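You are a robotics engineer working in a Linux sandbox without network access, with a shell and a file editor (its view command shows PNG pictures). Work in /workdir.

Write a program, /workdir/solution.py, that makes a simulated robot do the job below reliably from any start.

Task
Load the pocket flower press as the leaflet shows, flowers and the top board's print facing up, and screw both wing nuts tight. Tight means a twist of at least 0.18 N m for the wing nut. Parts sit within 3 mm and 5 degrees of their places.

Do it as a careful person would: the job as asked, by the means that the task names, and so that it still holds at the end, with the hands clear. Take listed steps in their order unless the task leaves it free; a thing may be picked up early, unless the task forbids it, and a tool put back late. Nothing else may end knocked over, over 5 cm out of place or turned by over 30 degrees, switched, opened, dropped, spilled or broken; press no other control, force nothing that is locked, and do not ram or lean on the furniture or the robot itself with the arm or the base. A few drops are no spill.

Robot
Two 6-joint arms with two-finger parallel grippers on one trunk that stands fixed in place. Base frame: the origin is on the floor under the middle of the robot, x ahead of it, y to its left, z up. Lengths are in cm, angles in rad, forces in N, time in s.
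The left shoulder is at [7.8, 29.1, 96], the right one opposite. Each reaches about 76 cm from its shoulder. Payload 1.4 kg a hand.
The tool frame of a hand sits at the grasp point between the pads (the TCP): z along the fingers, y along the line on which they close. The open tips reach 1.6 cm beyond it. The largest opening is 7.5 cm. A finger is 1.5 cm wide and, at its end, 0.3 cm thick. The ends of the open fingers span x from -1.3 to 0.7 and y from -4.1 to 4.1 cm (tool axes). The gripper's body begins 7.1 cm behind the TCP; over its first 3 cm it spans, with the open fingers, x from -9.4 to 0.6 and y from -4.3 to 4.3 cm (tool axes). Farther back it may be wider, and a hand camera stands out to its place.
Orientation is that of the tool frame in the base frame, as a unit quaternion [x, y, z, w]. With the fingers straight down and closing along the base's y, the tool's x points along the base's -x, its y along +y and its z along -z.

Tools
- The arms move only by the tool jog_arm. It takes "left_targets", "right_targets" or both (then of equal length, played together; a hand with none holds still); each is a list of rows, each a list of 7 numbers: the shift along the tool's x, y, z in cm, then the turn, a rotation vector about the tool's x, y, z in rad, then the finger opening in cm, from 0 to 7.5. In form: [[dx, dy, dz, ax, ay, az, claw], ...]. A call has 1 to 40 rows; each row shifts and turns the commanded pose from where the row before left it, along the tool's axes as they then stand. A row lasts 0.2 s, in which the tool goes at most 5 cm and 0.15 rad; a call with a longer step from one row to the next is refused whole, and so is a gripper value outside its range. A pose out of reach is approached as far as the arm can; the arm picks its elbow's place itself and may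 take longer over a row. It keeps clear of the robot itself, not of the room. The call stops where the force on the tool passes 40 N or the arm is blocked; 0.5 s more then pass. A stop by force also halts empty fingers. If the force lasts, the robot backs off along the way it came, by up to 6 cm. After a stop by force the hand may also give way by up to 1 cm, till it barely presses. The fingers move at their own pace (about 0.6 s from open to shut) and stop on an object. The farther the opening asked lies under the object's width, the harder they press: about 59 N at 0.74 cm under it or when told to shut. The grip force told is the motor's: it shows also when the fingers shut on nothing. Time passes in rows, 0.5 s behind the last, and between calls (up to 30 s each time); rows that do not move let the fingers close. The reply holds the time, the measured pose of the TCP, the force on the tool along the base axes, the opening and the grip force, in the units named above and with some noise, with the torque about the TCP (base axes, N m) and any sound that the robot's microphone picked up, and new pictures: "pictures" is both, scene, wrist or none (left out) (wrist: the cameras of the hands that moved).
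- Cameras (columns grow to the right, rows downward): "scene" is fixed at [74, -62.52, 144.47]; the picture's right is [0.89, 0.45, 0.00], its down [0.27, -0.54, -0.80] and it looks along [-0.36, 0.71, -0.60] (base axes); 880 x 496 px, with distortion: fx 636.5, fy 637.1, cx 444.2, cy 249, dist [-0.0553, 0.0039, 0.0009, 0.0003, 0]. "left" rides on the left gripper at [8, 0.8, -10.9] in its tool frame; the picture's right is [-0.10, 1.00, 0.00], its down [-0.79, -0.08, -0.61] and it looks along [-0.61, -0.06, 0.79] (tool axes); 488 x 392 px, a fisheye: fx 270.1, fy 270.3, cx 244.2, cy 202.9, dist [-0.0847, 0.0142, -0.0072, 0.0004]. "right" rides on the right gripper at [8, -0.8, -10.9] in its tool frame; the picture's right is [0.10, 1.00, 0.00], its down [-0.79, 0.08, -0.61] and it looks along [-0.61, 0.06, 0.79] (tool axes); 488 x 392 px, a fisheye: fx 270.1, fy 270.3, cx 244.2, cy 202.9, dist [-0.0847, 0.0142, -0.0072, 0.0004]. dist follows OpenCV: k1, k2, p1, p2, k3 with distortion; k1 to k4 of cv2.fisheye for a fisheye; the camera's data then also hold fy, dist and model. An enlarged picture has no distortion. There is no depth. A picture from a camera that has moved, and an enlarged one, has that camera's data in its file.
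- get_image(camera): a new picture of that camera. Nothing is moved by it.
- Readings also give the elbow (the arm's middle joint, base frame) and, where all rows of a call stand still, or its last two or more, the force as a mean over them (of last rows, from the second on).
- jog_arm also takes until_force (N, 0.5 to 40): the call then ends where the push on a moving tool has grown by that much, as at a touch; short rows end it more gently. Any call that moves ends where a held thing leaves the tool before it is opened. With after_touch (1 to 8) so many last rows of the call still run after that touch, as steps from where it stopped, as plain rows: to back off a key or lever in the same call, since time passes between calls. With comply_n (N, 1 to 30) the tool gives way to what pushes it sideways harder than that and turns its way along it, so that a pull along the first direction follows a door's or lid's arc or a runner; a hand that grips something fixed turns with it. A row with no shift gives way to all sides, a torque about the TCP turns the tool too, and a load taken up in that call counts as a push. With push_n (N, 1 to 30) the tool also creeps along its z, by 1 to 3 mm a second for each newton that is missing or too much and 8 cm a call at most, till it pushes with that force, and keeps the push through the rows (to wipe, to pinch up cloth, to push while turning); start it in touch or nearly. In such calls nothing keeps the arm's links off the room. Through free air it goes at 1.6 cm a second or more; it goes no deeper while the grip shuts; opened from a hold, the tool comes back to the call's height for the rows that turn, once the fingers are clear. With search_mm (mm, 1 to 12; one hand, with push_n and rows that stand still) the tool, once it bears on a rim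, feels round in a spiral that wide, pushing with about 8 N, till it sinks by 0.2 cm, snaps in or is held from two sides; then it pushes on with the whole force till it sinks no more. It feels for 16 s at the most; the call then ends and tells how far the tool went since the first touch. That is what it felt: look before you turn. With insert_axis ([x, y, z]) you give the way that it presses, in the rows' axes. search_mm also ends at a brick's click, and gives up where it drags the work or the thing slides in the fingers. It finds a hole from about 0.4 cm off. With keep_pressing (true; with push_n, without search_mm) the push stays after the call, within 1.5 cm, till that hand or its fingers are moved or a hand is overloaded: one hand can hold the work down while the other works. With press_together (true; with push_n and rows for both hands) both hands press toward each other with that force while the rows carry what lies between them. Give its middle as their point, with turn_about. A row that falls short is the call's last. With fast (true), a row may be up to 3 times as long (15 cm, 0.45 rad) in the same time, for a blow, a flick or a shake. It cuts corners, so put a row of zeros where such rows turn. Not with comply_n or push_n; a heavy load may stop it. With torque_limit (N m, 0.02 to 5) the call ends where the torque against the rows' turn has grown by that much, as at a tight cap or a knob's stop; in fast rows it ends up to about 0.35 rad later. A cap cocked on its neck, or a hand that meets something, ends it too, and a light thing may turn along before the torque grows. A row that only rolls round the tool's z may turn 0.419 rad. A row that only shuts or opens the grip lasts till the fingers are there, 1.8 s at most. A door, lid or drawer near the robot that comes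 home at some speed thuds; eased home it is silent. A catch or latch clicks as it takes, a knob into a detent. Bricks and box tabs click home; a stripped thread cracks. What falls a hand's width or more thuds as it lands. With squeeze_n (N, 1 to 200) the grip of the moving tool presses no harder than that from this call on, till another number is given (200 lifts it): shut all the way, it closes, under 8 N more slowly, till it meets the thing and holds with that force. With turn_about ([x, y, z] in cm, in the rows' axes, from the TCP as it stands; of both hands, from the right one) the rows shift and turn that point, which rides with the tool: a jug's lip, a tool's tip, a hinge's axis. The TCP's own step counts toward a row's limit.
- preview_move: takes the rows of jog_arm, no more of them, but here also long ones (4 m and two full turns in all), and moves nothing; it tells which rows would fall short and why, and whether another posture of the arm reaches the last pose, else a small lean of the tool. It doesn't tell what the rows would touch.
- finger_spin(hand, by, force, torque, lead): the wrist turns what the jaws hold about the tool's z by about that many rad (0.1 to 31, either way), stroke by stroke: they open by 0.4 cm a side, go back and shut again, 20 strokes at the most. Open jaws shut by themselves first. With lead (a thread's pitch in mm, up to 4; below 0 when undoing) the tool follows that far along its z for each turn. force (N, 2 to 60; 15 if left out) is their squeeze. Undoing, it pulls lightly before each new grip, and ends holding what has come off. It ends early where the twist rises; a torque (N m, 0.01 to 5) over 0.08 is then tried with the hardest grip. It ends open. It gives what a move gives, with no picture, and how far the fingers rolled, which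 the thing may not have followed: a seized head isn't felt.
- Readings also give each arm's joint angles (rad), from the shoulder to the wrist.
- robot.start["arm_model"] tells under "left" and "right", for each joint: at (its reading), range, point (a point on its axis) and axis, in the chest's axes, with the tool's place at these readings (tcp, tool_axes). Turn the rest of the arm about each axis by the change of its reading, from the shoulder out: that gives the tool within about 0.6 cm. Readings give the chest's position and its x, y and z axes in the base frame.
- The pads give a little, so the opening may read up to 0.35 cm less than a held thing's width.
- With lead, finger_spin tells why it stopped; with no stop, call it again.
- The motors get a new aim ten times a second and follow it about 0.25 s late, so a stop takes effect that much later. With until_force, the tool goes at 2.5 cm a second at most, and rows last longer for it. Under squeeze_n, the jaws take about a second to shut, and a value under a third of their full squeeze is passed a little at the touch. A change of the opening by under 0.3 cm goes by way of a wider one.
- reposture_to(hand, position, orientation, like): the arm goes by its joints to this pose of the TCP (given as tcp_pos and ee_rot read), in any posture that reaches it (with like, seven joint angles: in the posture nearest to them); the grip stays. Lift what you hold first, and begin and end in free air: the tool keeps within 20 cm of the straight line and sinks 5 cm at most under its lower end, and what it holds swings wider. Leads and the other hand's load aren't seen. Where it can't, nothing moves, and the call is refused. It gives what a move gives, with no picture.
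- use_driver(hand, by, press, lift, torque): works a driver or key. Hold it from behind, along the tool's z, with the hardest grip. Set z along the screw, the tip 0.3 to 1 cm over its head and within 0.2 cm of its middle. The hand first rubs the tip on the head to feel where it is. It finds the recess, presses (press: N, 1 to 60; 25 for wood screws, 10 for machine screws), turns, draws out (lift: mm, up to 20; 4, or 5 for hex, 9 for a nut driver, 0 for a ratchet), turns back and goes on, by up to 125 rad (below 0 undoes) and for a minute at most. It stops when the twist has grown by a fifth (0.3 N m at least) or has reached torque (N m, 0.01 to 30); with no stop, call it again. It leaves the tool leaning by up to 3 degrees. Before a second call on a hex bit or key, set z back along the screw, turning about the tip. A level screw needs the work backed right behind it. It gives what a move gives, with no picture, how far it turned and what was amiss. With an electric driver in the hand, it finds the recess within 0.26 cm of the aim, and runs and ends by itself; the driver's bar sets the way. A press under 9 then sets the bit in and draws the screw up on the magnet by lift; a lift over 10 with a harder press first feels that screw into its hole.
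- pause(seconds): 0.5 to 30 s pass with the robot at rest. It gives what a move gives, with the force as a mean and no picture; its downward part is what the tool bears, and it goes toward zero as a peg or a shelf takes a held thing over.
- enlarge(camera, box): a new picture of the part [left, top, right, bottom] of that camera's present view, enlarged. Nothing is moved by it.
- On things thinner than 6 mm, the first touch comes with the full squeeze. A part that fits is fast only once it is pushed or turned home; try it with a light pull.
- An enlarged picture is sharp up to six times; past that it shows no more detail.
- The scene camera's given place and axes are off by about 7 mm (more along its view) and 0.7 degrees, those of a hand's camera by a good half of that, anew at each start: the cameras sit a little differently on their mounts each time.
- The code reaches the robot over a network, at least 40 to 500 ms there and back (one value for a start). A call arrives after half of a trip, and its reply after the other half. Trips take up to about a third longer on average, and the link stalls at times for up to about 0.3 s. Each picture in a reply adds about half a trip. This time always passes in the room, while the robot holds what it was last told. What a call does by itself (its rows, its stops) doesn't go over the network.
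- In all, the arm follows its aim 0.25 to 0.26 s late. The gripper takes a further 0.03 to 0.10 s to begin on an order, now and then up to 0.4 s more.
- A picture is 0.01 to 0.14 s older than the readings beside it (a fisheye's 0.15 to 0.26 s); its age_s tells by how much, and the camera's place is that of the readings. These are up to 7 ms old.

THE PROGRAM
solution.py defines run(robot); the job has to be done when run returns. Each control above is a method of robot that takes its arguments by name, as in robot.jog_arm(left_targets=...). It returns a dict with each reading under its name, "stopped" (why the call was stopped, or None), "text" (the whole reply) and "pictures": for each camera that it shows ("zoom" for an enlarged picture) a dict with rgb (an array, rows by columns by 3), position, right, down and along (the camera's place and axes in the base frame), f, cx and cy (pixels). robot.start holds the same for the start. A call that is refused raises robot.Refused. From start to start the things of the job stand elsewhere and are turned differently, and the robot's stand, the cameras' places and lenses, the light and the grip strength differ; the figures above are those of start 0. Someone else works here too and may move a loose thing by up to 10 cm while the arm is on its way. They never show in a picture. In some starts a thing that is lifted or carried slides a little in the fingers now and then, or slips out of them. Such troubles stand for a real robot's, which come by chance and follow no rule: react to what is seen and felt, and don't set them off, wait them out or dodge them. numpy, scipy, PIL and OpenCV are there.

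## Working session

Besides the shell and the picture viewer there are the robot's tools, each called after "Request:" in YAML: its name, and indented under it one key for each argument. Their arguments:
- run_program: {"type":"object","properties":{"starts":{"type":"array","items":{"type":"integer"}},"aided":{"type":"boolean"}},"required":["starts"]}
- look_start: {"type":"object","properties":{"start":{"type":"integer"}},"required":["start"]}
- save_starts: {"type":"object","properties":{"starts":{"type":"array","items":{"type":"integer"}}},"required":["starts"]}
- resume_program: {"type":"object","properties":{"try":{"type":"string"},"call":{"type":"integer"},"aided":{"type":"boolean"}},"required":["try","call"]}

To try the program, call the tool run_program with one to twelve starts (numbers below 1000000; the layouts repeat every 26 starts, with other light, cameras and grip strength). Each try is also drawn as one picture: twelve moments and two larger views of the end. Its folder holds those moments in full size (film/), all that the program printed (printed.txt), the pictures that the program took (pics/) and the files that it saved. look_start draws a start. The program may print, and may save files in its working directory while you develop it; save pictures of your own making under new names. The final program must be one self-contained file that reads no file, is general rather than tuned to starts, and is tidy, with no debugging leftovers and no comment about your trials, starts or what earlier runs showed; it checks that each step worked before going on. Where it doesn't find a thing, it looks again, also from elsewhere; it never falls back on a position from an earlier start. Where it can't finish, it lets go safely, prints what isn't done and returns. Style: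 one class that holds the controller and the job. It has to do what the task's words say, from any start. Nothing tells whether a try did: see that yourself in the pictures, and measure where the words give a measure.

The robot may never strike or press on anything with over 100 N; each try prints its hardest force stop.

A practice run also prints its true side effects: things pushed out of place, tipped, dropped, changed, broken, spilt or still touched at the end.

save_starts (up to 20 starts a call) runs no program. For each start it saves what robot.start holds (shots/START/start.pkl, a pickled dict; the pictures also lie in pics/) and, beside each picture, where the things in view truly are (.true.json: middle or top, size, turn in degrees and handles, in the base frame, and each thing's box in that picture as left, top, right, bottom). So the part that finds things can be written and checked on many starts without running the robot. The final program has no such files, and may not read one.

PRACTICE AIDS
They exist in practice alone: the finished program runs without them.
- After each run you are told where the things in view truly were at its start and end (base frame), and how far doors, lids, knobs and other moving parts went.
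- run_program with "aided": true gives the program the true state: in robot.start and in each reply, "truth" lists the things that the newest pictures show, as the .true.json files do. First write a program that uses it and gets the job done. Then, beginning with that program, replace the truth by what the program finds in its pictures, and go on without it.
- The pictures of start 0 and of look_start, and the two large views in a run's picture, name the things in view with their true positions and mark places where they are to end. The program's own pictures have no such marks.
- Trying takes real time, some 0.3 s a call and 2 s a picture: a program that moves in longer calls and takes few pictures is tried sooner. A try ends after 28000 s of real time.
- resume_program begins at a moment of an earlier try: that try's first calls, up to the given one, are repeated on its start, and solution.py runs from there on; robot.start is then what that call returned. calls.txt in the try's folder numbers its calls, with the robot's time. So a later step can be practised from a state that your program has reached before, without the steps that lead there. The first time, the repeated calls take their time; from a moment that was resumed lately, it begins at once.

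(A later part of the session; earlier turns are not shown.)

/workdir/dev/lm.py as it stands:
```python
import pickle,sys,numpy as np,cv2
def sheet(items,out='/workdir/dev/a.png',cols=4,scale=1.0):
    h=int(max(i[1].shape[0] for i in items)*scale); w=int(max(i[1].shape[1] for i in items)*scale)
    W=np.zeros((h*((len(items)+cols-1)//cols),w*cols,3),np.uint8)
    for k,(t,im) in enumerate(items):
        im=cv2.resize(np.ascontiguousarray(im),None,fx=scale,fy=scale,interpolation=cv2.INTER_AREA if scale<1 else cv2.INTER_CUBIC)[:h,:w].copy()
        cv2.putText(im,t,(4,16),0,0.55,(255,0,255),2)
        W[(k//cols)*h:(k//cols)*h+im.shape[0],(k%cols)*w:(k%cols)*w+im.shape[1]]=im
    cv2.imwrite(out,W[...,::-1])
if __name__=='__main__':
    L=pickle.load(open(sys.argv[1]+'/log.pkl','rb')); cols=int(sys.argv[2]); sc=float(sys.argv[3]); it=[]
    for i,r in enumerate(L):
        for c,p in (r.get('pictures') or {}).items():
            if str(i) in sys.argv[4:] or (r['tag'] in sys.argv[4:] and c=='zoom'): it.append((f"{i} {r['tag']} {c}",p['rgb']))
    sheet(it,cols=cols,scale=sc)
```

```bash
cd /workdir; cat src/g_core.py
```

```text
FRICTION = np.array([4.5, 14.0, 10.0, 6.0, 8.0, 6.5]) / 1000    # rad by which each joint trails its command
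PLAY = 0.0031                                                   # rad of slack between the first motor and the arm
OPEN = 7.5
CARRY = 86.0                                                    # tool height that clears everything on the table
CARD_SQUEEZE = 8.0


class Unfinished(Exception):
    """A step of the job that could not be done."""


class FlowerPress:
    """Drives both arms and loads the press."""

    def __init__(self, robot):
        self.robot = robot
        self.left, self.right = self.arms = [self.make_arm(robot.start, side) for side in ("left", "right")]
        self.seen = []
        self.press = None
        self.top = np.eye(4)

    @property
    def stack(self):
        return self.top[2, 3]

    # ---- arm state -------------------------------------------------------------------------------------------

    @staticmethod
    def make_arm(start, side):
        arm = arm_geometry(start["arm_model"][side], np.array(start["chest position"]))
        arm.side, arm.hub = side, arm.points[0] * [1, 1, 0]
        arm.read, arm.swivel, arm.aim = arm.at.copy(), arm.at[0], arm.at.copy()
        arm.opening = arm.width = min(start[side + "_width"], OPEN)
        arm.camera = make_view(start["pictures"][side])
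        arm.given_mount = arm.mount = inverse(arm.tool) @ arm.camera.pose
        arm.offsets, arm.zoom, arm.calibrated, arm.held = np.zeros(6), 1.0, False, None
        return arm

    @staticmethod
    def linked(arm):
        """The motors' readings, with the first joint where its slack has left it."""
        return np.r_[arm.swivel, arm.read[1:]]

    def tool(self, arm):
        """Where the tool truly is."""
        return forward(arm, self.linked(arm) + arm.offsets)

    @staticmethod
    def aimed(arm):
        return forward(arm, arm.aim + arm.offsets)

    @staticmethod
    def margin(arm, pose):
        """How far the joints stay from their limits at a true tool pose; negative if it is out of reach."""
        joints, margin = joints_for(arm, pose)
        return min(margin, joints_for(arm, forward(arm, joints - arm.offsets))[1])

    @staticmethod
    def note_joints(arm, joints):
        arm.read = joints
        arm.swivel = np.clip(arm.swivel, joints[0] - PLAY, joints[0] + PLAY)

    def note_readings(self, reply):
        weights = np.r_[[80.0] * 3, [800.0] * 3]
        for arm in self.arms:
            joints = np.array(reply[arm.side + "_joint angles"])[JOINTS]
            pose, jacobian = forward(arm, joints, True)
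            told = frame(reply[arm.side + "_tcp_pos"], Rotation.from_quat(reply[arm.side + "_ee_rot"]).as_matrix())
            rows = jacobian * weights[:, None]
            finer = np.linalg.solve(rows.T @ rows + np.eye(6) * 1700 ** 2, rows.T @ (difference(told, pose) * weights))
            self.note_joints(arm, joints + finer)
            arm.width = reply[arm.side + "_width"]

    # ---- motion ----------------------------------------------------------------------------------------------

    def jog(self, arm, aims, openings=None, **options):
        """Send joint aims (as the motors read them), one a row. Returns False if the robot stopped early."""
        openings = np.clip(np.broadcast_to(arm.opening if openings is None else openings, len(aims)), 0, OPEN)
        plan, start = [], arm.aim
        for aim, opening in zip(aims, openings):
            step = step_between(forward(arm, start), forward(arm, aim))
            parts = int(max(np.linalg.norm(step[:3]) / 4.7, np.linalg.norm(step[3:]) / 0.14)) + 1
            plan += [(start + (aim - start) * (k + 1) / parts, float(opening)) for k in range(parts)]
            start = aim
        for first in range(0, len(plan), 40):
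            rows = []
            for aim, opening in plan[first:first + 40]:
                rows.append([*step_between(forward(arm, arm.aim), forward(arm, aim)).tolist(), opening])
                arm.swivel = np.clip(arm.swivel, aim[0] - PLAY - FRICTION[0], aim[0] + PLAY + FRICTION[0])
                arm.aim, arm.opening = aim, opening
            reply = self.robot.jog_arm(**{arm.side + "_targets": rows}, **options)
            self.note_readings(reply)
            if reply["stopped"] or "out of reach" in reply["text"]:
                arm.aim = arm.read.copy()
                return False
        return True

    def follow(self, arm, path, openings=None):
        """Take the joints along a path, each led by its friction, and ease off at the end."""
        aims, lead = [], np.zeros(6)
        for before, joints in zip([arm.read] + path, path):
            lead = np.clip(lead + (joints - before) / 0.004, -1, 1)
            aims.append(joints + lead * FRICTION)
        if np.ndim(openings):
            openings = [*openings, openings[-1], openings[-1]]
        return self.jog(arm, aims + [aims[-1], path[-1]], openings)

    @staticmethod
    def line_to(arm, start, goal, pace=1.0):
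        """Joint aims that take the tool along a straight line, starting and ending gently."""
        end = joints_for(arm, goal)[0] - arm.offsets
        first, last = forward(arm, start), forward(arm, end)
        way = difference(last, first)
        size = max(np.linalg.norm(way[:3]) / 2.5, np.linalg.norm(way[3:]) / 0.08, np.abs(end - start).max() / 0.085)
        shares = np.linspace(0, 1, int(np.ceil(size / pace + 0.5)) + 1)[1:]
        aims = []
        for share in shares ** 2 * (3 - 2 * shares):
            rough = start + (end - start) * share
            joints, margin = joints_for(arm, frame(first[:3, 3] + way[:3] * share, forward(arm, rough)[:3, :3]))
            aims.append(joints if margin > 0 else rough)
        return aims

    def move(self, arm, *goals, opening=None, pace=1.0):
        """Go through true tool poses in straight lines."""
        path = [arm.read]
        for goal in goals:
            path += self.line_to(arm, path[-1], goal, pace)
        return self.follow(arm, path[1:], opening)

    def jacobian_at(self, arm, point):
        """The true tool pose, and how the joints shift a point of the tool and turn it."""
        pose, jacobian = forward(arm, self.linked(arm) + arm.offsets, True)
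        jacobian[:3] += np.cross(jacobian[3:].T, apply(pose, point) - pose[:3, 3]).T
        return pose, jacobian

    def feel_down(self, arm, point, depth, radius, twist=0.0, rows=26):
        """Sink while the wrist circles a point of the tool, so that a hole there finds the bolt under it."""
        pose, jacobian = self.jacobian_at(arm, point)
        sink = joints_for(arm, shifted(pose, -UP * depth))[0] - joints_for(arm, pose)[0]
        wrist, path = np.linalg.inv(jacobian[[0, 1, 5]][:, 3:]), []
        for row in range(1, rows + 1):
            size, angle = min(row / (0.6 * rows), 1.0, (rows - row) / 2), row * 1.1
            sway = wrist @ [radius * np.cos(angle), radius * np.sin(angle), twist * np.sin(0.62 * angle)]
            path.append(arm.read + sink * min(1.25 * row / rows, 1.0) + np.r_[0, 0, 0, sway * size])
        self.follow(arm, path)

    def settle(self, arm, goal, point=(0, 0, 0), tolerance=(0.05, 0.15, 0.02, 0.005), tries=10):
        """Nudge the joints until a point of the tool is at its goal.

        `tolerance` is sideways and upward (cm), then of tilt and heading (rad). The wrist takes the small errors.
        """
        scale = np.array(tolerance)[[0, 0, 1, 2, 2, 3]]
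        effort, drift, point = np.ones(6), np.zeros(6), frame(point)
        for _ in range(tries):
            pose, jacobian = self.jacobian_at(arm, point[:3, 3])
            error = difference(goal @ point, pose @ point) / scale
            if np.abs(error).max() < 1:
                return True
            weights = np.where(np.abs(error) < 0.7, [2, 2, 0.3, 0.3, 0.3, 1], [2, 2, 1, 1, 1, 1])
            rows = jacobian / scale[:, None] * weights[:, None]
            change = np.linalg.solve(rows.T @ rows + np.diag([60, 20, 20, 10, 10, 10]) ** 2, rows.T @ (error * weights))
            active = np.abs(change) > [0.004, 0.003, 0.004, 0.0008, 0.0008, 0.002]
            rows = rows * active
            change = np.linalg.solve(rows.T @ rows + np.eye(6) * 25, rows.T @ (error * weights))
            before, end = arm.read, arm.read + change
            if active[0]:
                end[0] = arm.swivel + change[0] + PLAY * np.sign(change[0])
            push = end + np.sign(change) * FRICTION * effort * active
            if not self.jog(arm, [push - drift, push - drift, end - drift]):
                return False
            drift[1:4] += np.where(np.abs(arm.read - end) > 0.007, 0.8 * (arm.read - end), 0.0)[1:4]
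            done = (arm.read - before)[active] / (end - before)[active]
            effort[active] *= np.where(done < 0.4, 1.3, np.where(done > 1.6, 0.7, 1.0))
        return False

    def grip(self, arm, opening, squeeze=None):
        options = {} if squeeze is None else {"squeeze_n": squeeze}
        self.jog(arm, [arm.aim] * 3, opening, **options)

    @staticmethod
    def bearing(arm, point):
        """Direction and distance of a point from the arm's upright axis."""
        way = np.asarray(point)[:2] - arm.hub[:2]
        return np.arctan2(way[1], way[0]), np.hypot(*way)

    @staticmethod
    def polar(arm, bearing, distance, height):
        return arm.hub + [distance * np.cos(bearing), distance * np.sin(bearing), height]

    def leaning(self, arm, position, heading, pitch=0.0, roll=0.0):
        """The most upright hand pose at a position that the arm reaches, or None."""
        for lean in np.arange(pitch, np.radians(56), 0.04):
            pose = hand_pose(position, heading, lean, roll)
            if self.margin(arm, pose) > 0.08:
                return pose
        return None

    def within_reach(self, arm, pose):
        """The pose, drawn toward the arm's axis as far as needed to reach it."""
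        inward = unit((arm.hub - pose[:3, 3]) * [1, 1, 0])
        for step in np.arange(0, 25, 0.5):
            if self.margin(arm, shifted(pose, inward * step)) > 0.03:
                return shifted(pose, inward * step)
        return pose

    def travel(self, arm, goal, opening=None):
        """Go to a pose over the things on the table; a wide swing is made with the arm drawn in."""
        def raised(pose):
            return self.within_reach(arm, shifted(pose, UP * max(0.0, CARRY - pose[2, 3])))

        start = self.aimed(arm)
        if np.linalg.norm((goal - start)[:2, 3]) < 2.0:
            return self.move(arm, goal, opening=opening)
        (first, near), (last, far) = self.bearing(arm, start[:3, 3]), self.bearing(arm, goal[:3, 3])
        stops = [raised(start)] if start[2, 3] < CARRY - 0.5 else []
        if abs(last - first) > 0.35:
            halfway = forward(arm, (arm.aim + joints_for(arm, goal)[0]) / 2)
            distance = max(min(near, far) - 16 * min(abs(last - first), 0.7), 27.0)
            stops.append(self.within_reach(arm, frame(self.polar(arm, (first + last) / 2, distance, max(CARRY + 1, halfway[2, 3])), halfway[:3, :3])))
        stops += [raised(goal), goal] if goal[2, 3] < CARRY - 0.5 else [goal]
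        return self.move(arm, *stops, opening=opening)

    def park(self, arm):
        bearing = 0.3 if arm is self.left else -0.7
        self.travel(arm, hand_pose(self.polar(arm, bearing, 25, 96), bearing))

    # ---- seeing ----------------------------------------------------------------------------------------------

    def posed(self, arm, view):
        """Give a hand's picture the place and focal length that the calibration now tells."""
        view.tool = forward(arm, view.joints + arm.offsets)
        view.pose, view.focal = view.tool @ arm.mount, view.given_focal * arm.zoom
        return view

    def look(self, arm, points=None, mask_load=True):
        """A picture from the hand's camera, enlarged round the points, with the hand and its load masked."""
        area = None
        if points is not None:
            camera = Record(**{**vars(arm.camera), "pose": self.tool(arm) @ arm.mount})
            pixels = np.clip(project(camera, points), 0, camera.size)
            middle, half = (pixels.min(0) + pixels.max(0)) / 2, max(np.ptp(pixels, axis=0).max() / 2, 42)
            area = [*np.maximum(middle - half, 0).tolist(), *np.minimum(middle + half, camera.size).tolist()]
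        reply = self.robot.enlarge(camera=arm.side, box=area) if area else self.robot.get_image(camera=arm.side)
        view = make_view(reply["pictures"]["zoom" if area else arm.side])
        self.note_joints(arm, joints_for(arm, view.pose @ inverse(arm.given_mount))[0])
        view.joints, view.given_focal, view.opening = self.linked(arm), view.focal, arm.width
        self.posed(arm, view)
        for body in hand_bodies(arm.width, 0.12 if arm.calibrated else 0.3):
            cover(view, apply(view.tool, body))
        if arm.held and mask_load:
            cover(view, apply(view.tool @ arm.held.pose, arm.held.body))
        return view

    def fit(self, view, shape, guess, spread, reaches):
        return fit_shape([view], shape, guess, spread, reaches)

    def fit_fingers(self, arm, view):
        bare = Record(**{**vars(view), "pose": np.eye(4), "hidden": None})
        return self.fit(bare, lambda eye: finger_shape(view.opening), inverse(arm.mount), [0.5] * 3 + [0.001] * 3, (16, 5, 3))

    def plates_in(self, view, middle, radius, rough=False):
        """Every plate of the kit that a picture shows round a point."""
        spread = [0.6, 0.4, 0.6, 0.06, 0.06, 0.05] if rough else [0.5, 0.4, 0.5, 0.015, 0.015, 0.04]
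        middle = np.r_[middle[:2], TABLE + 2.1]
        candidates = find_plates(view, middle, radius, LENGTH, WIDTH, slack=0.3 if rough else 0.2, count=9)
        found = (identify(view, candidate.pose, spread) for candidate in candidates if candidate.score > 0.22)
        return [plate for plate in found if plate]

    def remember(self, plates):
        for plate in sorted(plates, key=lambda plate: -plate.merit):
            if all(np.linalg.norm((plate.pose - other.pose)[:2, 3]) > 4.0 for other in self.seen):
                self.seen.append(plate)

    def lookout(self, arm, bearing, pitch=0.3):
        """A wide picture of the table from above, with the arm drawn in."""
        self.travel(arm, hand_pose(self.polar(arm, bearing, 33, 98), bearing, pitch))
        return self.look(arm)

    # ---- calibration -----------------------------------------------------------------------------------------

    def adjust(self, arm, fingers, sightings, target, spread):
        """Solve for joint offsets, camera mount, focal length and the target's level pose from matched edges."""
        def equations(fit, noise):
            weights = np.sqrt(fit.near * fit.outline[:, 10]) / noise
            basis, triangle = np.linalg.qr(fit.slopes * weights[:, None])
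            return triangle, basis.T @ (fit.miss * weights)

        def residuals(x):
            mount, place = nudged(arm.given_mount, x[6:12]), target @ level([x[13], x[14], 0], x[15])
            parts = [x / prior]
            for (triangle, miss), fit in finger_terms:
                parts.append(triangle @ np.r_[step_between(fit.pose, inverse(mount)), x[12] - np.log(fit.zoom)] - miss)
            for (triangle, miss), whiten, view, fit in sight_terms:
                seen = inverse(forward(arm, view.joints + x[:6]) @ mount) @ place
                parts.append(whiten @ (triangle @ np.r_[step_between(fit.relative, seen), x[12] - np.log(fit.zoom)] - miss))
            return np.concatenate(parts)

        prior = np.r_[[0.03] * 5, 0.06, 0.4, 0.4, 0.6, [0.007] * 3, 0.015, spread]
        finger_terms, sight_terms = [(equations(fit, 1.0), fit) for fit in fingers], []
        for view, fit in sightings:
            triangle, miss = equations(fit, 1.5)
            pose, jacobian = forward(arm, view.joints + arm.offsets, True)
            jacobian[:3] += np.cross(jacobian[3:].T, fit.pose[:3, 3] - pose[:3, 3]).T
            wobble = triangle[:, :6] @ np.kron(np.eye(2), fit.pose[:3, :3].T) @ jacobian * 0.001
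            whiten = np.linalg.inv(np.linalg.cholesky(np.eye(7) + wobble @ wobble.T))
            sight_terms.append(((triangle, miss), whiten, view, fit))
        start = np.r_[arm.offsets, step_between(arm.given_mount, arm.mount), np.log(arm.zoom), 0, 0, 0]
        result = least_squares(residuals, start, x_scale=prior, loss="soft_l1", f_scale=2.0, max_nfev=15)
        x = result.x
        arm.offsets, arm.mount, arm.zoom = x[:6], nudged(arm.given_mount, x[6:12]), np.exp(x[12])
        misfit = np.sqrt(np.mean(result.fun[16 + 7 * len(fingers):].reshape(-1, 7) ** 2, 1))
        return target @ level([x[13], x[14], 0], x[15]), misfit

    def viewpoint(self, arm, target, swing, pitch, roll, distance, sight=(-0.33, 0, 1)):
        """A hand pose from which the target shows along `sight` (tool axes), or None if the arm can't get there."""
        heading = self.bearing(arm, target)[0] + swing
        for lean in np.arange(pitch, 0.7, 0.05):
            pose = hand_pose((0, 0, 0), heading, lean, roll)
            pose[:3, 3] = target - apply(pose, np.array([8.0, 0, -11]) + distance * unit(np.array(sight)))
            pose[2, 3] = max(pose[2, 3], CARRY)
            if self.margin(arm, pose) > 0.1:
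                return pose
        return None

    def press_outline(self, eye):
        return press_shape(eye, self.top)

    def sight_press(self, view, guess, spread, rough):
        """Fit the press near a guess; a rough guess is first improved by looking for its rectangle."""
        guesses = [guess]
        if rough:
            plates = find_plates(view, guess[:3, 3] + UP * self.stack, 15, LENGTH, WIDTH, 0.15, 0.35, 2)
            guesses = [level(plate.pose[:3, 3] - UP * self.stack, yaw_of(guess) + wrap(yaw_of(plate.pose) - yaw_of(guess), np.pi))
                       for plate in plates] + guesses
        fits = [self.fit(view, self.press_outline, guess, spread, (24, 10, 4) if rough else (14, 6, 4)) for guess in guesses]
        fit = max(fits, key=lambda fit: fit.quality + marks_seen(fit))
        return fit if fit.quality > 0.45 and fit.quality + marks_seen(fit) > 1.05 else None

    def calibrate(self, arm):
        """Find the arm's joint offsets and its camera's true mount and lens from views of the press and the fingers."""
        def stamped(view, fit):
            fit.zoom, fit.relative = arm.zoom, inverse(view.pose) @ fit.pose
            return fit

        known = any(other.calibrated for other in self.arms)
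        target = level(np.r_[self.press[:2, 3], TABLE + BASE_TOP], yaw_of(self.press))
        spread = [0.2, 0.2, 0.02] if known else [3.0, 3.0, 0.2]
        place, sightings, fingers = target, [], []
        for swing, pitch, roll, distance in ((0, 0.1, 0, 27), (0, 0.5, 0, 30), (-0.9, 0.2, 0.2, 24), (-0.4, 0.1, -0.25, 23),
                                             (0.1, 0.25, 0.25, 22), (0.7, 0.15, -0.1, 25), (0.3, 0.3, 0.1, 26), (0, 0, 0, 22)):
            mirror = 1 if arm is self.left else -1
            pose = self.viewpoint(arm, place[:3, 3], swing * mirror, pitch, roll * mirror, distance)
            if pose is None:
                continue
            self.travel(arm, pose, OPEN)
            if not fingers:
                view = self.look(arm, apply(self.tool(arm), box((0.7,), (-6.5, 6.5), (2, -5))))
                fingers = [stamped(view, fit) for fit in [self.fit_fingers(arm, view)] if fit.quality > 0.6]
            rough = len(sightings) < 3
            margin = 4.0 if not sightings else 1.5
            view = self.look(arm, apply(place, box((-8 - margin, 8 + margin), (-3 - margin, 3 + margin), (0, 3))))
            fit = self.sight_press(view, place, [0.6] * 3 + [0.05] * 3 if rough else [0.4] * 3 + [0.02] * 3, rough)
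            if fit:
                sightings.append((view, stamped(view, fit)))
                place, misfit = self.adjust(arm, fingers, sightings, target, spread)
        for _ in range(2):
            views = [self.posed(arm, view) for view, _ in sightings]
            fits = [self.sight_press(view, place, [0.1] * 3 + [0.003] * 3, False) for view in views]
            sightings = [(view, stamped(view, fit)) for view, fit in zip(views, fits) if fit]
            if len(sightings) < 5 or not fingers:
                return False
            place, misfit = self.adjust(arm, fingers, sightings, target, spread)
        self.press, arm.calibrated, arm.misfit = place, np.sum(misfit < 2.5) >= 5, misfit
        return arm.calibrated

    def survey(self):
        """Find the press, calibrate the left arm on it and note where the plates lie."""
        arm, views = self.left, []
        self.park(self.right)
        for bearing in (-0.55, -0.8, -0.25, 0.1):
            views.append(self.lookout(arm, bearing))
            plates = self.plates_in(views[-1], self.polar(arm, bearing, 45, 0), 34, rough=True)
            for press in sorted((plate for plate in plates if plate.kind == "press"), key=lambda plate: -plate.merit):
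                self.press = press.pose
                if self.calibrate(arm):
                    self.remember(self.plates_in(self.posed(arm, views[-1]), self.polar(arm, bearing, 48, 0), 38))
                    return
        raise Unfinished("the base of the press was not found")
```

```bash
cd /workdir; cat src/h_cards.py; cat dev/harness.py dev/e6.py
```

```text
    # ---- keeping track of the press --------------------------------------------------------------------------

    def facing(self, arm, pose):
        """The same plate pose with its x pointing away from the arm."""
        away = np.cos(yaw_of(pose) - self.bearing(arm, pose[:3, 3])[0]) >= 0
        return pose if away else pose @ level((0, 0, 0), np.pi)

    def press_box(self, margin):
        return apply(self.press, box((-8 - margin, 8 + margin), (-2.6 - margin, 2.6 + margin), (-1, BOLT_HEIGHT)))

    def note_press(self, pose):
        self.press = level(np.r_[pose[:2, 3], TABLE + BASE_TOP], yaw_of(pose))

    def check_press(self, view):
        """Fit the press at its known place in a picture that shows all of it."""
        fit = self.sight_press(view, self.press, [0.4, 0.4, 0.1, 0.003, 0.003, 0.04], False)
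        if fit is None or fit.shown < 0.7:
            return False
        self.note_press(fit.pose)
        return True

    def locate_press(self, arm):
        """Look at the press from above, and for it if it isn't where it stood. Returns the picture that shows it."""
        for swing, distance in ((0, 24), (-0.4, 30), (0.4, 30), (0, 34), (-0.7, 26), (0.7, 26)):
            sight = (-0.2, 0.55 * np.sign(arm.hub[1]), 1) if arm.held else (-0.33, 0, 1)
            pose = self.viewpoint(arm, self.press[:3, 3], swing, 0.1, 0, distance, sight)
            if pose is None:
                continue
            self.travel(arm, pose)
            for _ in range(2):
                view = self.look(arm, self.press_box(1.5))
                if self.check_press(view):
                    return view
                wide = self.look(arm)
                plates = find_plates(wide, self.press[:3, 3] + UP * self.stack, 26, LENGTH, WIDTH, count=8)
                fits = [self.sight_press(wide, shifted(plate.pose, -UP * self.stack), [0.5, 0.4, 0.15, 0.005, 0.005, 0.04], False)
                        for plate in plates if plate.score > 0.2]
                fits = [fit for fit in fits if fit and fit.shown > 0.8 and marks_seen(fit) > 0.6]
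                if not fits:
                    break
                self.note_press(max(fits, key=lambda fit: fit.quality + marks_seen(fit)).pose)
        raise Unfinished("the press was lost from sight")

    # ---- cards and top board ---------------------------------------------------------------------------------

    def search(self, kind):
        """Look over the table until a plate of this kind shows."""
        bearings = (0.25, -0.1, -0.5, -0.85, 0.55) if kind in ("daisy", "board") else (-0.55, -0.8, -0.3, 0.1, -1.05)
        for pitch in (0.3, 0.55, 0.05):
            for bearing in bearings:
                view = self.lookout(self.left, bearing, pitch)
                plates = self.plates_in(view, self.polar(self.left, bearing, 40 + 25 * pitch, 0), 38, rough=pitch != 0.3)
                self.remember(plate for plate in plates
                              if plate.kind == kind or np.linalg.norm((plate.pose - self.press)[:2, 3]) > 3)
                if any(plate.kind == kind for plate in self.seen):
                    return
        raise Unfinished(f"the {kind} was not found")

    @staticmethod
    def holding(spot, pitch, depth, heading=0.0, roll=0.0):
        """The tool pose that has a spot between the pads and the shorter fingertip `depth` below it."""
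        pose = hand_pose((0, 0, 0), heading, pitch, roll)
        along = 1.6 - (depth - 0.62 * np.sin(pitch)) / np.cos(pitch)
        return shifted(pose, spot - apply(pose, (0, 0, along)))

    def plan_card_grip(self, arm, card, thickness):
        """The plainest way to take a card: the pose to come down in, the pose to close in and the card's pose then.

        Far cards are taken near their end with a leaning hand. One that lies far across the arm's line is turned on
        its rest as the fingers close, which keeps the wrist over the way that the arm came by.
        """
        bearing, distance = self.bearing(arm, card[:3, 3])
        across = wrap(bearing - yaw_of(card))
        side, room, best = np.sign(across), card[2, 3] - thickness / 2 - TABLE, None
        depth, press = min(0.6 + thickness / 8, room), self.facing(arm, self.press)
        for pitch, roll, slant, back in itertools.product(np.radians(range(9, 56, 3)), (0, 0.1, 0.19), (0, 0.26, 0.47), (2.5, 4, 5.5, 6.3, 7)):
            stray = max(0.0, abs(across) - slant - 0.35) * (distance > 55)
            cost = np.degrees(pitch + 2 * max(0.0, pitch - 0.65) + 1.5 * roll + 0.9 * slant + 4 * stray) + 2.0 * back
            if (roll and room < 1.5) or back > 7.3 - 2 * slant or (best and cost > best.cost):
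                continue
            spot, dip = np.array([-back, 0, -thickness / 2]), depth + 0.45 * WIDTH * np.sin(roll)
            turned = card @ level((0, 0, 0), side * slant)
            first = card @ self.holding(spot, pitch, dip, side * slant, side * roll)
            last = turned @ self.holding(spot, pitch, dip, 0, side * roll)
            at_pick = min(self.margin(arm, first), self.margin(arm, shifted(first, UP * 2)) + 0.04)
            at_press = min(self.margin(arm, shifted(press @ inverse(turned) @ last, UP * height)) for height in (0, 5))
            cost += 60 * max(0.0, 0.3 - at_pick) + 100 * max(0.0, 0.15 - at_pick) + 30 * max(0.0, 0.7 - at_press)
            if min(at_pick, at_press) > 0.05 and (best is None or cost < best.cost):
                best = Record(cost=cost, first=first, last=last, card=turned, slant=slant, pitch=pitch, roll=roll, back=back)
        return best

    def sight_card(self, arm, kind, guess):
        """The pose of a card that lies near `guess`, or None."""
        view = self.look(arm, apply(guess, box((-10, 10), (-4.5, 4.5), (0, -1))))
        fit = self.fit(view, plate_shape(kind), guess, [0.7, 0.5, 0.5, 0.025, 0.025, 0.04], (36, 16, 6, 4))
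        if fit.quality > 0.45 and marks_seen(fit) > 0.6 and face_kind(view, fit.pose) == FACES[kind]:
            return fit.pose
        plates = [plate for plate in self.plates_in(self.look(arm), guess[:3, 3], 22) if plate.kind == kind]
        return min(plates, key=lambda plate: np.linalg.norm((plate.pose - guess)[:2, 3])).pose if plates else None

    def let_go(self, arm, opening=OPEN):
        """Open the fingers and lift the hand clear."""
        self.grip(arm, opening)
        arm.held, here = None, self.tool(arm)
        self.move(arm, self.within_reach(arm, shifted(here, UP * 2)), self.within_reach(arm, shifted(here, UP * max(CARRY + 1 - here[2, 3], 2.5))))

    def put_back(self, arm):
        """Return what the hand may still hold to where it was taken."""
        if arm.width > 0.2:
            self.travel(arm, shifted(arm.held.origin, UP * 0.3))

    def take_card(self, arm, kind):
        """Grip a card across its width and lift it. Returns whether the fingers closed on it."""
        if not any(plate.kind == kind for plate in self.seen):
            self.search(kind)
        plate = max((plate for plate in self.seen if plate.kind == kind), key=lambda plate: plate.merit)
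        self.seen = [other for other in self.seen if other is not plate]
        card, steady, thickness = plate.pose, False, THICKNESS[kind]
        for _ in range(5):
            card = self.facing(arm, card if card[2, 2] < 0.998 else level(card[:3, 3], yaw_of(card)))
            grip = self.plan_card_grip(arm, card, thickness)
            if grip is None:
                raise Unfinished(f"the {kind} lies out of reach")
            if steady:
                break
            self.travel(arm, self.within_reach(arm, shifted(grip.first, UP * 6)), OPEN)
            guess, card = card, self.sight_card(arm, kind, card)
            if card is None:
                return False
            steady = np.linalg.norm((card - guess)[:2, 3]) < 2.0
        self.grip_used = grip
        self.move(arm, shifted(grip.first, UP * 2))
        self.settle(arm, shifted(grip.first, UP * 2), tolerance=(0.2, 0.5, 0.02, 0.015), tries=3)
        self.move(arm, grip.first, pace=0.5)
        self.settle(arm, grip.first, tolerance=(0.25, 0.15, 0.02, 0.02), tries=5)
        if grip.slant:
            path = self.line_to(arm, arm.read, grip.last, 0.3)
            self.follow(arm, path, np.linspace(OPEN, WIDTH + 1.0, len(path)))
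            self.settle(arm, grip.last, tolerance=(0.25, 0.15, 0.02, 0.02), tries=3)
        self.grip(arm, 0.0, CARD_SQUEEZE)
        if not WIDTH - 0.4 < arm.width < WIDTH + 0.08:
            self.let_go(arm)
            self.seen.append(Record(kind=kind, pose=grip.card, merit=9.0))
            return False
        arm.held = Record(kind=kind, pose=inverse(self.tool(arm)) @ grip.card, origin=grip.last,
                          body=box((-8.1, 8.1), (-2.7, 2.7), (0.05, -thickness - 0.05)))
        self.move(arm, shifted(grip.last, UP * 1.5), self.within_reach(arm, shifted(grip.last, UP * 6)), pace=0.7)
        return True

    def see_card(self, arm, also=()):
        """Measure how the card lies in the fingers. Returns the picture with the card masked, or None if it's gone."""
        held = arm.held
        view = self.look(arm, np.vstack([apply(self.tool(arm) @ held.pose, held.body * 1.12), *also]), mask_load=False)
        for spread, reaches in (([0.3, 0.2, 0.3, 0.03, 0.05, 0.02], (20, 6, 4)), ([0.8, 0.3, 0.8, 0.06, 0.2, 0.08], (80, 40, 12, 4))):
            fit = self.fit(view, plate_shape(held.kind), view.tool @ held.pose, spread, reaches)
            if arm.width > WIDTH - 0.6 and fit.quality > 0.5 and fit.quality + marks_seen(fit) > 0.95:
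                held.pose = inverse(view.tool) @ fit.pose
                cover(view, apply(fit.pose, held.body))
                return view
        return None

    def lower_card(self, arm, goal, press):
        """Bring the card down over the bolts; `goal` is the tool's pose as they just meet. Returns whether it went on."""
        middle = arm.held.pose[:3, 3]
        self.move(arm, shifted(goal, UP * 0.45), pace=0.5)
        self.settle(arm, shifted(goal, UP * 0.35), middle, (0.06, 0.15, 0.015, 0.005), tries=7)
        self.feel_down(arm, middle, apply(self.tool(arm), middle)[2] - apply(goal, middle)[2] + 1.1, 0.13, 0.008)
        if self.see_card(arm) is None:
            return False
        holes = apply(inverse(press) @ self.tool(arm) @ arm.held.pose, box((-HOLE_X, HOLE_X), (0,), (-THICKNESS[arm.held.kind],)))
        self.holes = holes - [[-HOLE_X, 0, BOLT_HEIGHT], [HOLE_X, 0, BOLT_HEIGHT]]
        return holes[:, 2].max() < BOLT_HEIGHT - 0.35

    def thread_card(self, arm):
        """Pass the held card over both bolts and lower it onto the stack. Returns False if that could not be done."""
        thickness = THICKNESS[arm.held.kind]

        def tool_for(height, ahead=0.0):
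            return press @ frame((ahead, 0, height + thickness)) @ inverse(arm.held.pose)

        for _ in range(6):
            press = self.press = self.facing(arm, self.press)
            eye = apply(inverse(arm.held.pose), arm.mount[:3, 3])
            hidden_from = -8 + (-8 - eye[0]) * (BOLT_HEIGHT + 1.3 - self.stack) / (eye[2] + thickness)
            self.travel(arm, self.within_reach(arm, tool_for(BOLT_HEIGHT + 1.3, np.clip(-3.5 - hidden_from, 0, 4.5))))
            view = self.see_card(arm, [self.press_box(0.8)])
            if view is None:
                return False
            fit = self.fit(view, self.press_outline, press, [0.2, 0.2, 0.15, 0.008, 0.008, 0.005], (16, 6, 4))
            self.near_fit = (press, fit)
            if fit.quality < 0.5 or np.abs(step_between(press, fit.pose)[[0, 1, 5]] / [0.4, 0.4, 0.017]).max() > 1:
                self.move(arm, self.within_reach(arm, tool_for(BOLT_HEIGHT + 4.0)))
                self.locate_press(arm)
                continue
            press = fit.pose
            if self.lower_card(arm, tool_for(BOLT_HEIGHT), press):
                tips = apply(inverse(arm.held.pose), box((-0.6, 0.65), (-WIDTH / 2, WIDTH / 2), (1.6,)))
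                self.move(arm, tool_for(min(self.stack + max(0.1 - thickness - tips[:, 2].min(), 0.2), BOLT_HEIGHT - 0.4)), pace=0.3)
                return True
            self.move(arm, shifted(self.tool(arm), UP * 2.5), pace=0.5)
        return False

    def layer_is_on(self, arm, kind):
        """Whether a card of this kind now lies flat on the stack; if so, it is the stack's new top."""
        below, self.top = self.top, frame(UP * (self.stack + THICKNESS[kind]))
        near = np.linalg.norm((self.tool(arm) - self.press)[:2, 3]) < 9
        view = near and self.look(arm, self.press_box(1.5))
        if not (near and self.check_press(view)):
            view = self.locate_press(arm)
        base = self.fit(view, lambda eye: press_shape(eye, self.top, lid=False), self.press, [0.1, 0.1, 0.1, 0.006, 0.006, 0.006], (6, 4))
        card = self.fit(view, lambda eye: card_shape(eye, THICKNESS[kind], ()), base.pose @ self.top, [0.2, 0.2, 0.3, 0.02, 0.03, 0.02], (12, 4))
        lie = inverse(base.pose) @ card.pose
        self.top_fit = (base.pose @ self.top, card, face_kind(view, card.pose))
        flat = np.abs(apply(lie, box((-8, 8), (0,), (0,)))[:, 2] - self.stack).max() < 0.35
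        if not (flat and card.quality > 0.5 and face_kind(view, card.pose) == FACES[kind]):
            self.top = below
            return False
        card = self.fit(view, lambda eye: card_shape(eye, THICKNESS[kind], ()), base.pose @ self.top, [0.08, 0.08, 0.01, 0.001, 0.001, 0.008], (6, 4))
        lie = inverse(base.pose) @ card.pose
        self.note_press(base.pose)
        self.top = level(np.r_[lie[:2, 3], self.stack], yaw_of(lie))
        return True

    def lay(self, kind):
        arm = self.left
        for _ in range(7):
            if not self.take_card(arm, kind):
                continue
            if self.see_card(arm) is None or not self.thread_card(arm):
                self.put_back(arm)
            self.let_go(arm)
            if self.layer_is_on(arm, kind):
                return
        raise Unfinished(f"the {kind} could not be laid")


# ================= development harness =================
import pickle, copy, traceback, os
np.set_printoptions(precision=2, suppress=True, linewidth=220)
D = np.radians
class Rec:
    def __init__(s, robot): s.r = robot; s.start = robot.start; s.Refused = robot.Refused; s.log = []; s.n = 0; s.truth = robot.start.get('truth'); s.last = robot.start
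    def __getattr__(s, name):
        def f(**k):
            r = getattr(s.r, name)(**k); s.n += 1
            s.log.append(dict({a: b for a, b in r.items() if a != 'pictures'}, call=(name, k), n=s.n))
            if 'clock' in r: s.last = r
            if r.get('truth'): s.truth = r['truth']
            ex = [l for l in r['text'].split('\n') if l and not l.startswith(('left', 'right_', 'right j', 'chest', 'clock', 'truth')) and 'times; it has' not in l and l != 'taken']
            if ex: print('   >>', s.n, name, ex)
            return r
        return f
def P(T): return '(%.2f %.2f %.2f | %.1f %.1f %.1f)' % (*T[:3, 3], *np.degrees([np.arcsin(T[2, 1]), -np.arcsin(T[2, 0]), yaw_of(T)]))
def F(d, k=range(6)): return '[' + ' '.join('%.1f' % (d[i] * (10 if i < 3 else 57.3)) for i in k) + ']'
class Dev(FlowerPress):
    def __init__(s, robot):
        FlowerPress.__init__(s, Rec(robot)); s.dev = Record(fits=[], points={}, settles=[], t0=time.process_time())
    def say(s, *a): print(s.robot.n, *a, flush=True)
    def fit(s, view, shape, guess, spread, reaches):
        f = FlowerPress.fit(s, view, shape, guess, spread, reaches)
        s.dev.fits.append(Record(n=s.robot.n, who=traceback.extract_stack(limit=3)[0].name+'/'+traceback.extract_stack(limit=3)[1].name, view=Record(**{**vars(view), 'image': None, 'hidden': None if view.hidden is None else view.hidden.astype(np.uint8)}), guess=guess, spread=spread, reaches=reaches, fit=f))
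        return f
    def settle(s, arm, goal, point=(0, 0, 0), *a, **k):
        n = s.robot.n; e0 = difference(goal @ frame(point), s.tool(arm) @ frame(point))
        r = FlowerPress.settle(s, arm, goal, point, *a, **k); e = difference(goal @ frame(point), s.tool(arm) @ frame(point))
        s.dev.settles.append((n, s.robot.n - n, r, e0, e)); return r
    def checkpoint(s, name):
        s.dev.points[name] = (s.robot.n, copy.deepcopy({k: v for k, v in vars(s).items() if k not in ('robot', 'dev')})); print('CP', name, s.robot.n, end=' ')
    def restore(s, run, name):
        n, state = pickle.load(open(f'/workdir/runs/{run}/log.pkl', 'rb'))['points'][name]; vars(s).update(state); s.robot.n = n
    def true(s, name): return [t for t in s.robot.truth or [] if t['name'] == name]
    def save(s):
        print('cpu %.0f calls %d clock %.0f' % (time.process_time() - s.dev.t0, s.robot.n, s.robot.last['clock']))
        pickle.dump(dict(log=s.robot.log, fits=s.dev.fits, points=s.dev.points, settles=s.dev.settles), open('log.pkl', 'wb'))
    def take_card(s, arm, kind):
        r = FlowerPress.take_card(s, arm, kind); g = getattr(s, 'grip_used', None)
        s.say('take', kind, r, g and 'p%.0f r%.0f s%.0f b%.1f' % (*np.degrees([g.pitch, g.roll, g.slant]), g.back), 'w', arm.width, arm.held and step_between(inverse(g.last) @ g.card, arm.held.pose)[:3]); return r
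    def see_card(s, arm, *a):
        b = arm.held.pose; r = FlowerPress.see_card(s, arm, *a); d = step_between(b, arm.held.pose) * [1, 1, 1, 57, 57, 57]
        if r is None or np.abs(d / [.2, .2, .2, 2, 1.5, 1]).max() > 1: s.say('  see_card', r is not None, d, arm.width)
        return r
    def lower_card(s, arm, *a):
        r = FlowerPress.lower_card(s, arm, *a); nf = s.near_fit; _, n, _, _, e = s.dev.settles[-1]
        s.say('  lower', r, F(step_between(nf[0], nf[1].pose)), 'q%.2f' % nf[1].quality, 'settle', n, F(e, [0, 1]), 'holes', *[F(h, [0, 1, 2]) for h in getattr(s, 'holes', [])]); return r
    def locate_press(s, arm):
        b = s.press; r = FlowerPress.locate_press(s, arm); s.say('  locate', P(b), P(s.press)); return r
    def layer_is_on(s, arm, kind):
        b = s.press; r = FlowerPress.layer_is_on(s, arm, kind); t, f, face = s.top_fit
        s.say('  on', r, face, 'q%.2f' % f.quality, F(step_between(t, f.pose)), 'top', F(step_between(np.eye(4), s.top), [0, 1, 5]), 'moved', F(step_between(b, s.press), [0, 1, 5])); return r
def run(robot):
    s=Dev(robot)
    try:
        s.survey()
        for i,k in enumerate(LAYERS):
            s.checkpoint('card%d'%i); s.lay(k)
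        s.checkpoint('stacked')
    except Unfinished as e: s.say('UNFINISHED',e)
    finally: s.save()
```

```bash
cd /workdir; cat dev/fits.py dev/vis.py dev/kin.py dev/t21.py; cat runs/013_start19/printed.txt | tail -30; cat runs/013_start23/printed.txt | tail -20
```

```text
# usage: fits.py RUN cols scale selector...   (selector: call number, a-b range, or name substring)
from vis import *
def overlay(f,k=1):
    v=f.view; im=cv2.resize(v.rgb,None,fx=k,fy=k,interpolation=cv2.INTER_CUBIC).copy()
    if v.hidden is not None:
        c,_=cv2.findContours(cv2.resize(v.hidden.astype(np.uint8),None,fx=k,fy=k,interpolation=cv2.INTER_NEAREST),cv2.RETR_LIST,cv2.CHAIN_APPROX_SIMPLE); cv2.drawContours(im,c,-1,(0,90,255),1)
    if f.fit.quality:
        for (u,w),n in zip((project(v,apply(f.fit.pose,f.fit.outline[:,:3]))+.5)*k-.5,f.fit.near):
            cv2.circle(im,(int(u*8),int(w*8)),7,(0,255,0) if n>.4 else (255,0,255),-1,cv2.LINE_AA,3)
    return im
if __name__=='__main__':
    L=load(sys.argv[1]); it=[]
    def sel(f):
        for a in sys.argv[4:]:
            if a.isdigit(): ok=f.n==int(a)
            elif a[0].isdigit(): lo,hi=map(int,a.split('-')); ok=lo<=f.n<=hi
            else: ok=a in f.who
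            if ok: return True
    last={}
    for f in L['fits']:
        if sel(f):
            key=(f.view.rgb.sum(),f.who.split('/')[1])
            if key not in last or f.fit.quality>=last[key].fit.quality-.02: last[key]=f
    k=float(sys.argv[3])
    sheet([('%d %s q%.2f m%.2f'%(f.n,f.who.split('/')[1][:14],f.fit.quality,marks_seen(f.fit)),overlay(f,k)) for f in last.values()],cols=int(sys.argv[2]))
import glob,pickle,sys
for f in sorted(glob.glob('/workdir/src/[a-f]_*.py')): exec(compile(open(f).read(),f,'exec'))
from lm import sheet
np.set_printoptions(precision=2,suppress=True,linewidth=200)
def draw(view,shape,pose,img=None,col=(255,0,255),k=1):
    img=cv2.resize(view.rgb,None,fx=k,fy=k,interpolation=cv2.INTER_CUBIC) if img is None else img
    o=shape(apply(inverse(pose),view.pose[:3,3]))
    for u,v in (project(view,apply(pose,o[:,:3]))+0.5)*k-0.5:
        if abs(u)<5000 and abs(v)<5000: cv2.circle(img,(int(round(u*8)),int(round(v*8))),6,col,-1,cv2.LINE_AA,3)
    return img
def load(d): return pickle.load(open(f'/workdir/runs/{d}/log.pkl','rb'))
def tcp(r,h): s=r['state']; return frame(s[h+'_tcp_pos'],Rotation.from_quat(s[h+'_ee_rot']).as_matrix())
def ortho(view,pose,x0,x1,y0,y1,res=0.01,plane='xy',off=0,grid=0.5):
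    a,b=np.meshgrid(np.arange(x0,x1,res),np.arange(y1,y0,-res))
    P={'xy':np.dstack([a,b,a*0+off]),'xz':np.dstack([a,a*0+off,b]),'yz':np.dstack([a*0+off,a,b])}[plane]
    im=sample(view.rgb,project(view,apply(pose,P))).copy()
    im=(255*(im/max(np.percentile(im,99),1)).clip(0,1)**0.8).astype(np.uint8)
    for g in np.arange(np.ceil(x0/grid)*grid,x1,grid):
        u=int(round((g-x0)/res)); im[::4,min(u,im.shape[1]-1)]=(0,255,255); cv2.putText(im,'%g'%round(g,2),(u+1,im.shape[0]-3),0,0.35,(255,255,255),1)
    for g in np.arange(np.ceil(y0/grid)*grid,y1,grid):
        v=int(round((y1-g)/res)); im[min(v,im.shape[0]-1),::4]=(0,255,255); cv2.putText(im,'%g'%round(g,2),(1,v-2),0,0.35,(255,255,255),1)
    return im
def png(path):
    import json
    p=json.load(open(path+'.json')); p['rgb']=cv2.imread(path+'.png')[...,::-1].copy(); return make_view(p)
import numpy as np, pickle, json
from scipy.spatial.transform import Rotation as Rot
def rodr(a,t):
    x,y,z=a; K=np.array([[0,-z,y],[z,0,-x],[-y,x,0]])
    return np.eye(3)+np.sin(t)*K+(1-np.cos(t))*K@K
class Kin:
    def __init__(s,start,side):
        m=start['arm_model'][side]; k=[0,1,3,4,5,6]
        s.c=np.array(start['chest position'])
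        s.at=np.array(m['at'])[k]; s.rng=np.array(m['range'])[k]; s.pt=np.array(m['point'])[k]+s.c
        s.ax=np.array(m['axis'])[k]; s.ax/=np.linalg.norm(s.ax,axis=1)[:,None]
        s.tcp=np.array(m['tcp'])+s.c; s.R=Rot.from_matrix(np.array(m['tool_axes']).T).as_matrix()
    def fk(s,q,jac=False):
        R=np.eye(3); t=np.zeros(3); P=[];A=[]
        for i in range(6):
            P.append(R@s.pt[i]+t); A.append(R@s.ax[i])
            r=rodr(s.ax[i],q[i]-s.at[i]); t=t+R@(s.pt[i]-r@s.pt[i]); R=R@r
        p=R@s.tcp+t; R=R@s.R
        if jac:
            A=np.array(A);P=np.array(P)
            return p,R,np.vstack([np.cross(A,p-P).T,A.T]),P
        return p,R
    def ik(s,p,R,q=None,margin=0.0):
        q=(s.at if q is None else q).copy()
        for i in range(80):
            pp,RR,J,_=s.fk(q,True)
            e=np.r_[p-pp,30*Rot.from_matrix(R@RR.T).as_rotvec()]
            if np.linalg.norm(e)<0.01: break
            J=J.copy();J[3:]*=30
            dq=np.linalg.solve(J.T@J+1.0*np.eye(6),J.T@e)
            dq*=min(1,0.4/np.abs(dq).max())
            q=np.clip(q+dq,s.rng[:,0]+margin,s.rng[:,1]-margin)
        return q,np.linalg.norm(e)
def tool(yaw,pitch=0,roll=0):
    # yaw: heading of tool -x ; pitch>0 fingers point along heading
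    R0=np.diag([-1.,1,-1])
    return Rot.from_euler('z',yaw).as_matrix()@Rot.from_euler('x',roll).as_matrix()@Rot.from_euler('y',-pitch).as_matrix()@R0
def things(i):
    th={}
    for c in ['scene','left','right']:
        for t in json.load(open(f'/workdir/shots/{i}/pics/000_{c}.true.json'))['things']:
            th[(t['name'],tuple(t['centre']))]=t
    return list(th.values())
def start(i): return pickle.load(open(f'/workdir/shots/{i}/start.pkl','rb'))
from vis import *
from kin import things,start
names={'pocket press base':'base','fern blotter':'fern','vent card':'vent','daisy blotter':'daisy','top board':'board'}
from multiprocessing import Pool
def job(i):
    s=start(i); out=[]
    import json
    T={(t['name'],round(t['centre'][0])):t for c in('scene','left','right') for t in json.load(open(f'/workdir/shots/{i}/pics/000_{c}.true.json'))['things'] if t['name'] in names}.values() if 0 else [t for t in things(i) if t['name'] in names]
    for cam in('scene','left'):
        v=make_view(s['pictures'][cam])
        if cam!='scene':
            A=arm_geometry(s['arm_model'][cam],np.array(s['chest position']))
            for b in hand_bodies(7.5,0.5): cover(v,apply(A.tool,b))
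            F=find_plates(v,np.r_[A.tool[:2,3]+[5,0],78.1],36,16,5.2,0.2,0.3,count=10)
        else: F=find_plates(v,np.array([48,14,78.1]),50,16,5.2,count=12)
        for f in F:
            d=[np.linalg.norm(f.pose[:2,3]-t['centre'][:2])+10*(abs(wrap(yaw_of(f.pose)-np.radians(t['yaw']),np.pi))>.2) for t in T]; k=int(np.argmin(d)); name=names[T[k]['name']] if d[k]<4.6 else 'none'
            sp=[.6,.4,.6,.05,.05,.05] if cam!='scene' else [.5,.4,.3,.01,.01,.04]
            fits=[fit_shape([v],sh,f.pose,sp,(8,4,3)) for sh in(press_shape,card_shape,lambda e:card_shape(e,1.0))]
            sp=[(lambda m:g.near[m].mean() if m.any() else -1)(g.outline[:,10]>1 if j else g.outline[:,2]>0.01) if g.quality else 0 for j,g in enumerate(fits)]
            b=fits[int(np.argmax([g.quality for g in fits]))]; p=print_shares(v,b.pose)
            if p: out.append((name,cam,i,round(d[k],1),f.score,b.shown,*[g.quality for g in fits],*sp,p.green,p.yellow,p.brown,p.plain,*p.border))
    return out
R=sum(Pool(2).map(job,range(26)),[]); pickle.dump(R,open('t21.pkl','wb'))
print('score shown qbase qcard qboard bolts holes holes2 green yellow brown plain L a b')
for cam in('scene','left'):
  for n in list(names.values())+['none']:
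    X=np.array([r[4:] for r in R if r[0]==n and r[1]==cam]); print(cam,n,len(X))
    if len(X):
        for p in(5,50,95): print('    ',np.percentile(X,p,axis=0))
CP card0 20    >> 33 jog_arm ['stopped in row 8 (left hand): the held thing left the tool; the commanded pose is now the measured one']
33 take fern True p45 r0 s27 b6.3 w 3.36 [0.05 0.01 0.03]
34   see_card False [0. 0. 0. 0. 0. 0.] 3.36
39   locate (43.66 6.74 78.20 | 0.0 -0.0 -33.8) (43.76 6.82 78.20 | 0.0 -0.0 -33.8)
39   on False plain q0.81 [1.4 0.3 -5.1 -0.2 0.7 0.1] top [0.0 0.0 0.0] moved [0.4 1.2 -0.0]
   >> 54 jog_arm ['stopped in row 8 (left hand): the held thing left the tool; the commanded pose is now the measured one']
54 take fern True p33 r0 s0 b6.3 w 3.58 [ 0.24 -0.01  0.34]
55   see_card False [0. 0. 0. 0. 0. 0.] 3.58
60   locate (43.76 6.82 78.20 | 0.0 -0.0 -33.8) (43.58 6.61 78.20 | 0.0 -0.0 -34.1)
60   on False plain q0.80 [1.4 0.2 -5.1 -0.1 0.6 0.1] top [0.0 0.0 0.0] moved [-0.3 -2.7 -0.3]
74 take fern True p30 r0 s0 b6.3 w 5.18 [-0.52 -0.12 -0.89]
75   see_card True [ 0.71 -0.02  0.74  0.25 -1.22 -1.21] 5.18
77   see_card True [ 0.02  0.05 -0.55  0.03  4.53  0.34] 5.18
86   lower True [-0.4 -0.4 0.1 -0.2 0.2 0.1] q0.79 settle 6 [0.4 -0.1] holes [-2.3 1.5 -12.8] [-2.3 1.2 -12.7]
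90   on True fern q0.87 [-1.2 1.0 0.7 0.1 0.0 -0.1] top [-0.6 1.0 -0.1] moved [-1.8 -0.3 0.1]
CP card1 90 96 take vent True p9 r0 s0 b2.5 w 5.16 [-0.03 -0.07 -0.09]
102   lower True [-0.2 1.4 1.6 -0.4 -1.1 0.0] q0.81 settle 0 [0.2 -0.2] holes [-1.3 1.4 -12.3] [-1.3 0.9 -13.2]
106   on True plain q0.77 [1.3 0.8 0.4 0.1 0.8 0.0] top [0.5 0.8 0.1] moved [-0.8 2.0 0.2]
CP card2 106 114 take daisy True p9 r0 s0 b2.5 w 5.16 [0.15 0.08 0.01]
122   lower True [-0.6 -0.1 0.6 -0.2 -0.6 0.0] q0.76 settle 2 [-0.1 -0.4] holes [-1.3 1.7 -13.9] [-1.4 1.7 -16.0]
126   on True daisy q0.80 [0.2 0.8 1.0 -0.2 1.0 -0.0] top [-0.2 0.7 0.0] moved [-1.0 0.4 -0.0]
CP card3 126 134 take vent True p9 r0 s0 b2.5 w 5.16 [-0.03 -0.1   0.15]
137   see_card True [-0.02 -0.03 -0.09 -0.45  2.36 -0.13] 5.16
143   lower True [0.4 0.0 1.2 -0.3 -0.8 -0.0] q0.83 settle 3 [-0.5 -0.1] holes [-0.9 1.3 -12.4] [-0.9 1.1 -14.1]
147   on True plain q0.82 [-0.4 0.9 0.5 -0.3 0.5 -0.1] top [-0.1 0.8 -0.0] moved [-0.4 0.5 -0.1]
CP card4 147 153 take board True p9 r0 s0 b2.5 w 5.16 [ 0.14  0.17 -0.02]
166   lower True [-0.6 -0.8 1.1 -0.1 -0.3 -0.0] q0.81 settle 7 [-1.3 0.3] holes [-0.9 0.6 -15.0] [-0.9 1.3 -14.9]
170   on False plain q0.75 [0.6 0.5 0.9 0.4 0.6 -0.0] top [-0.1 0.8 -0.0] moved [-0.4 0.5 0.3]
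200 UNFINISHED the board was not found
cpu 79 calls 200 clock 405
44   on True fern q0.87 [-0.4 1.0 0.2 0.2 0.2 -0.2] top [0.1 1.0 -0.2] moved [-0.7 -2.1 0.2]
CP card1 44 50 take vent True p15 r0 s0 b2.5 w 5.17 [ 0.02 -0.16  0.06]
59   lower True [-0.5 -0.3 0.5 -0.2 -0.1 -0.2] q0.84 settle 3 [-0.2 -0.1] holes [-1.6 0.6 -12.8] [-1.6 1.2 -14.2]
63   on True plain q0.86 [-0.9 -0.6 0.7 -0.1 0.5 -0.2] top [-0.5 -0.6 -0.1] moved [-1.4 -0.4 -0.2]
CP card2 63 70 take daisy True p15 r0 s0 b2.5 w 5.17 [ 0.13  0.07 -0.06]
80   lower True [-0.0 -0.1 0.1 -0.7 -0.5 0.1] q0.74 settle 4 [-0.5 -0.0] holes [-2.0 0.4 -14.0] [-2.0 0.5 -14.9]
84   on True daisy q0.87 [-1.0 0.0 0.5 -0.2 0.9 0.1] top [-0.5 -0.0 0.2] moved [-1.8 -0.0 -0.2]
CP card3 84    >> 90 jog_arm ['stopped in row 8 (left hand): the held thing left the tool; the commanded pose is now the measured one']
90 take vent True p12 r0 s0 b2.5 w 3.33 [ 0.14  0.14 -0.1 ]
91   see_card False [0. 0. 0. 0. 0. 0.] 3.33
96   locate (48.18 3.09 78.20 | 0.0 -0.0 -39.9) (48.27 3.16 78.20 | 0.0 -0.0 -39.8)
96   on False daisy q0.86 [0.1 -0.2 -3.2 -0.2 0.6 0.1] top [-0.5 -0.0 0.2] moved [0.2 1.1 0.1]
104 take vent True p12 r0 s0 b2.5 w 5.17 [0.05 0.09 0.03]
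113   lower False [-0.7 1.8 1.5 -0.2 -0.5 0.1] q0.80 settle 3 [0.0 -0.3] holes [-0.2 0.3 -1.5] [-0.2 0.7 -2.7]
126   see_card True [ 0.01  0.02 -0.15  0.42  2.62 -0.02] 5.17
126   lower True [-0.4 0.1 1.8 -0.2 -0.6 -0.0] q0.79 settle 7 [0.7 0.2] holes [-0.6 -0.2 -11.9] [-0.7 -0.6 -17.8]
130   on True plain q0.83 [-0.9 0.0 0.8 -0.0 0.4 -0.0] top [-0.5 -0.0 0.0] moved [-0.5 -0.6 0.2]
CP card4 130 133 take board False p12 r0 s0 b2.5 w 7.46 None
163 UNFINISHED the board was not found
cpu 77 calls 163 clock 371
```

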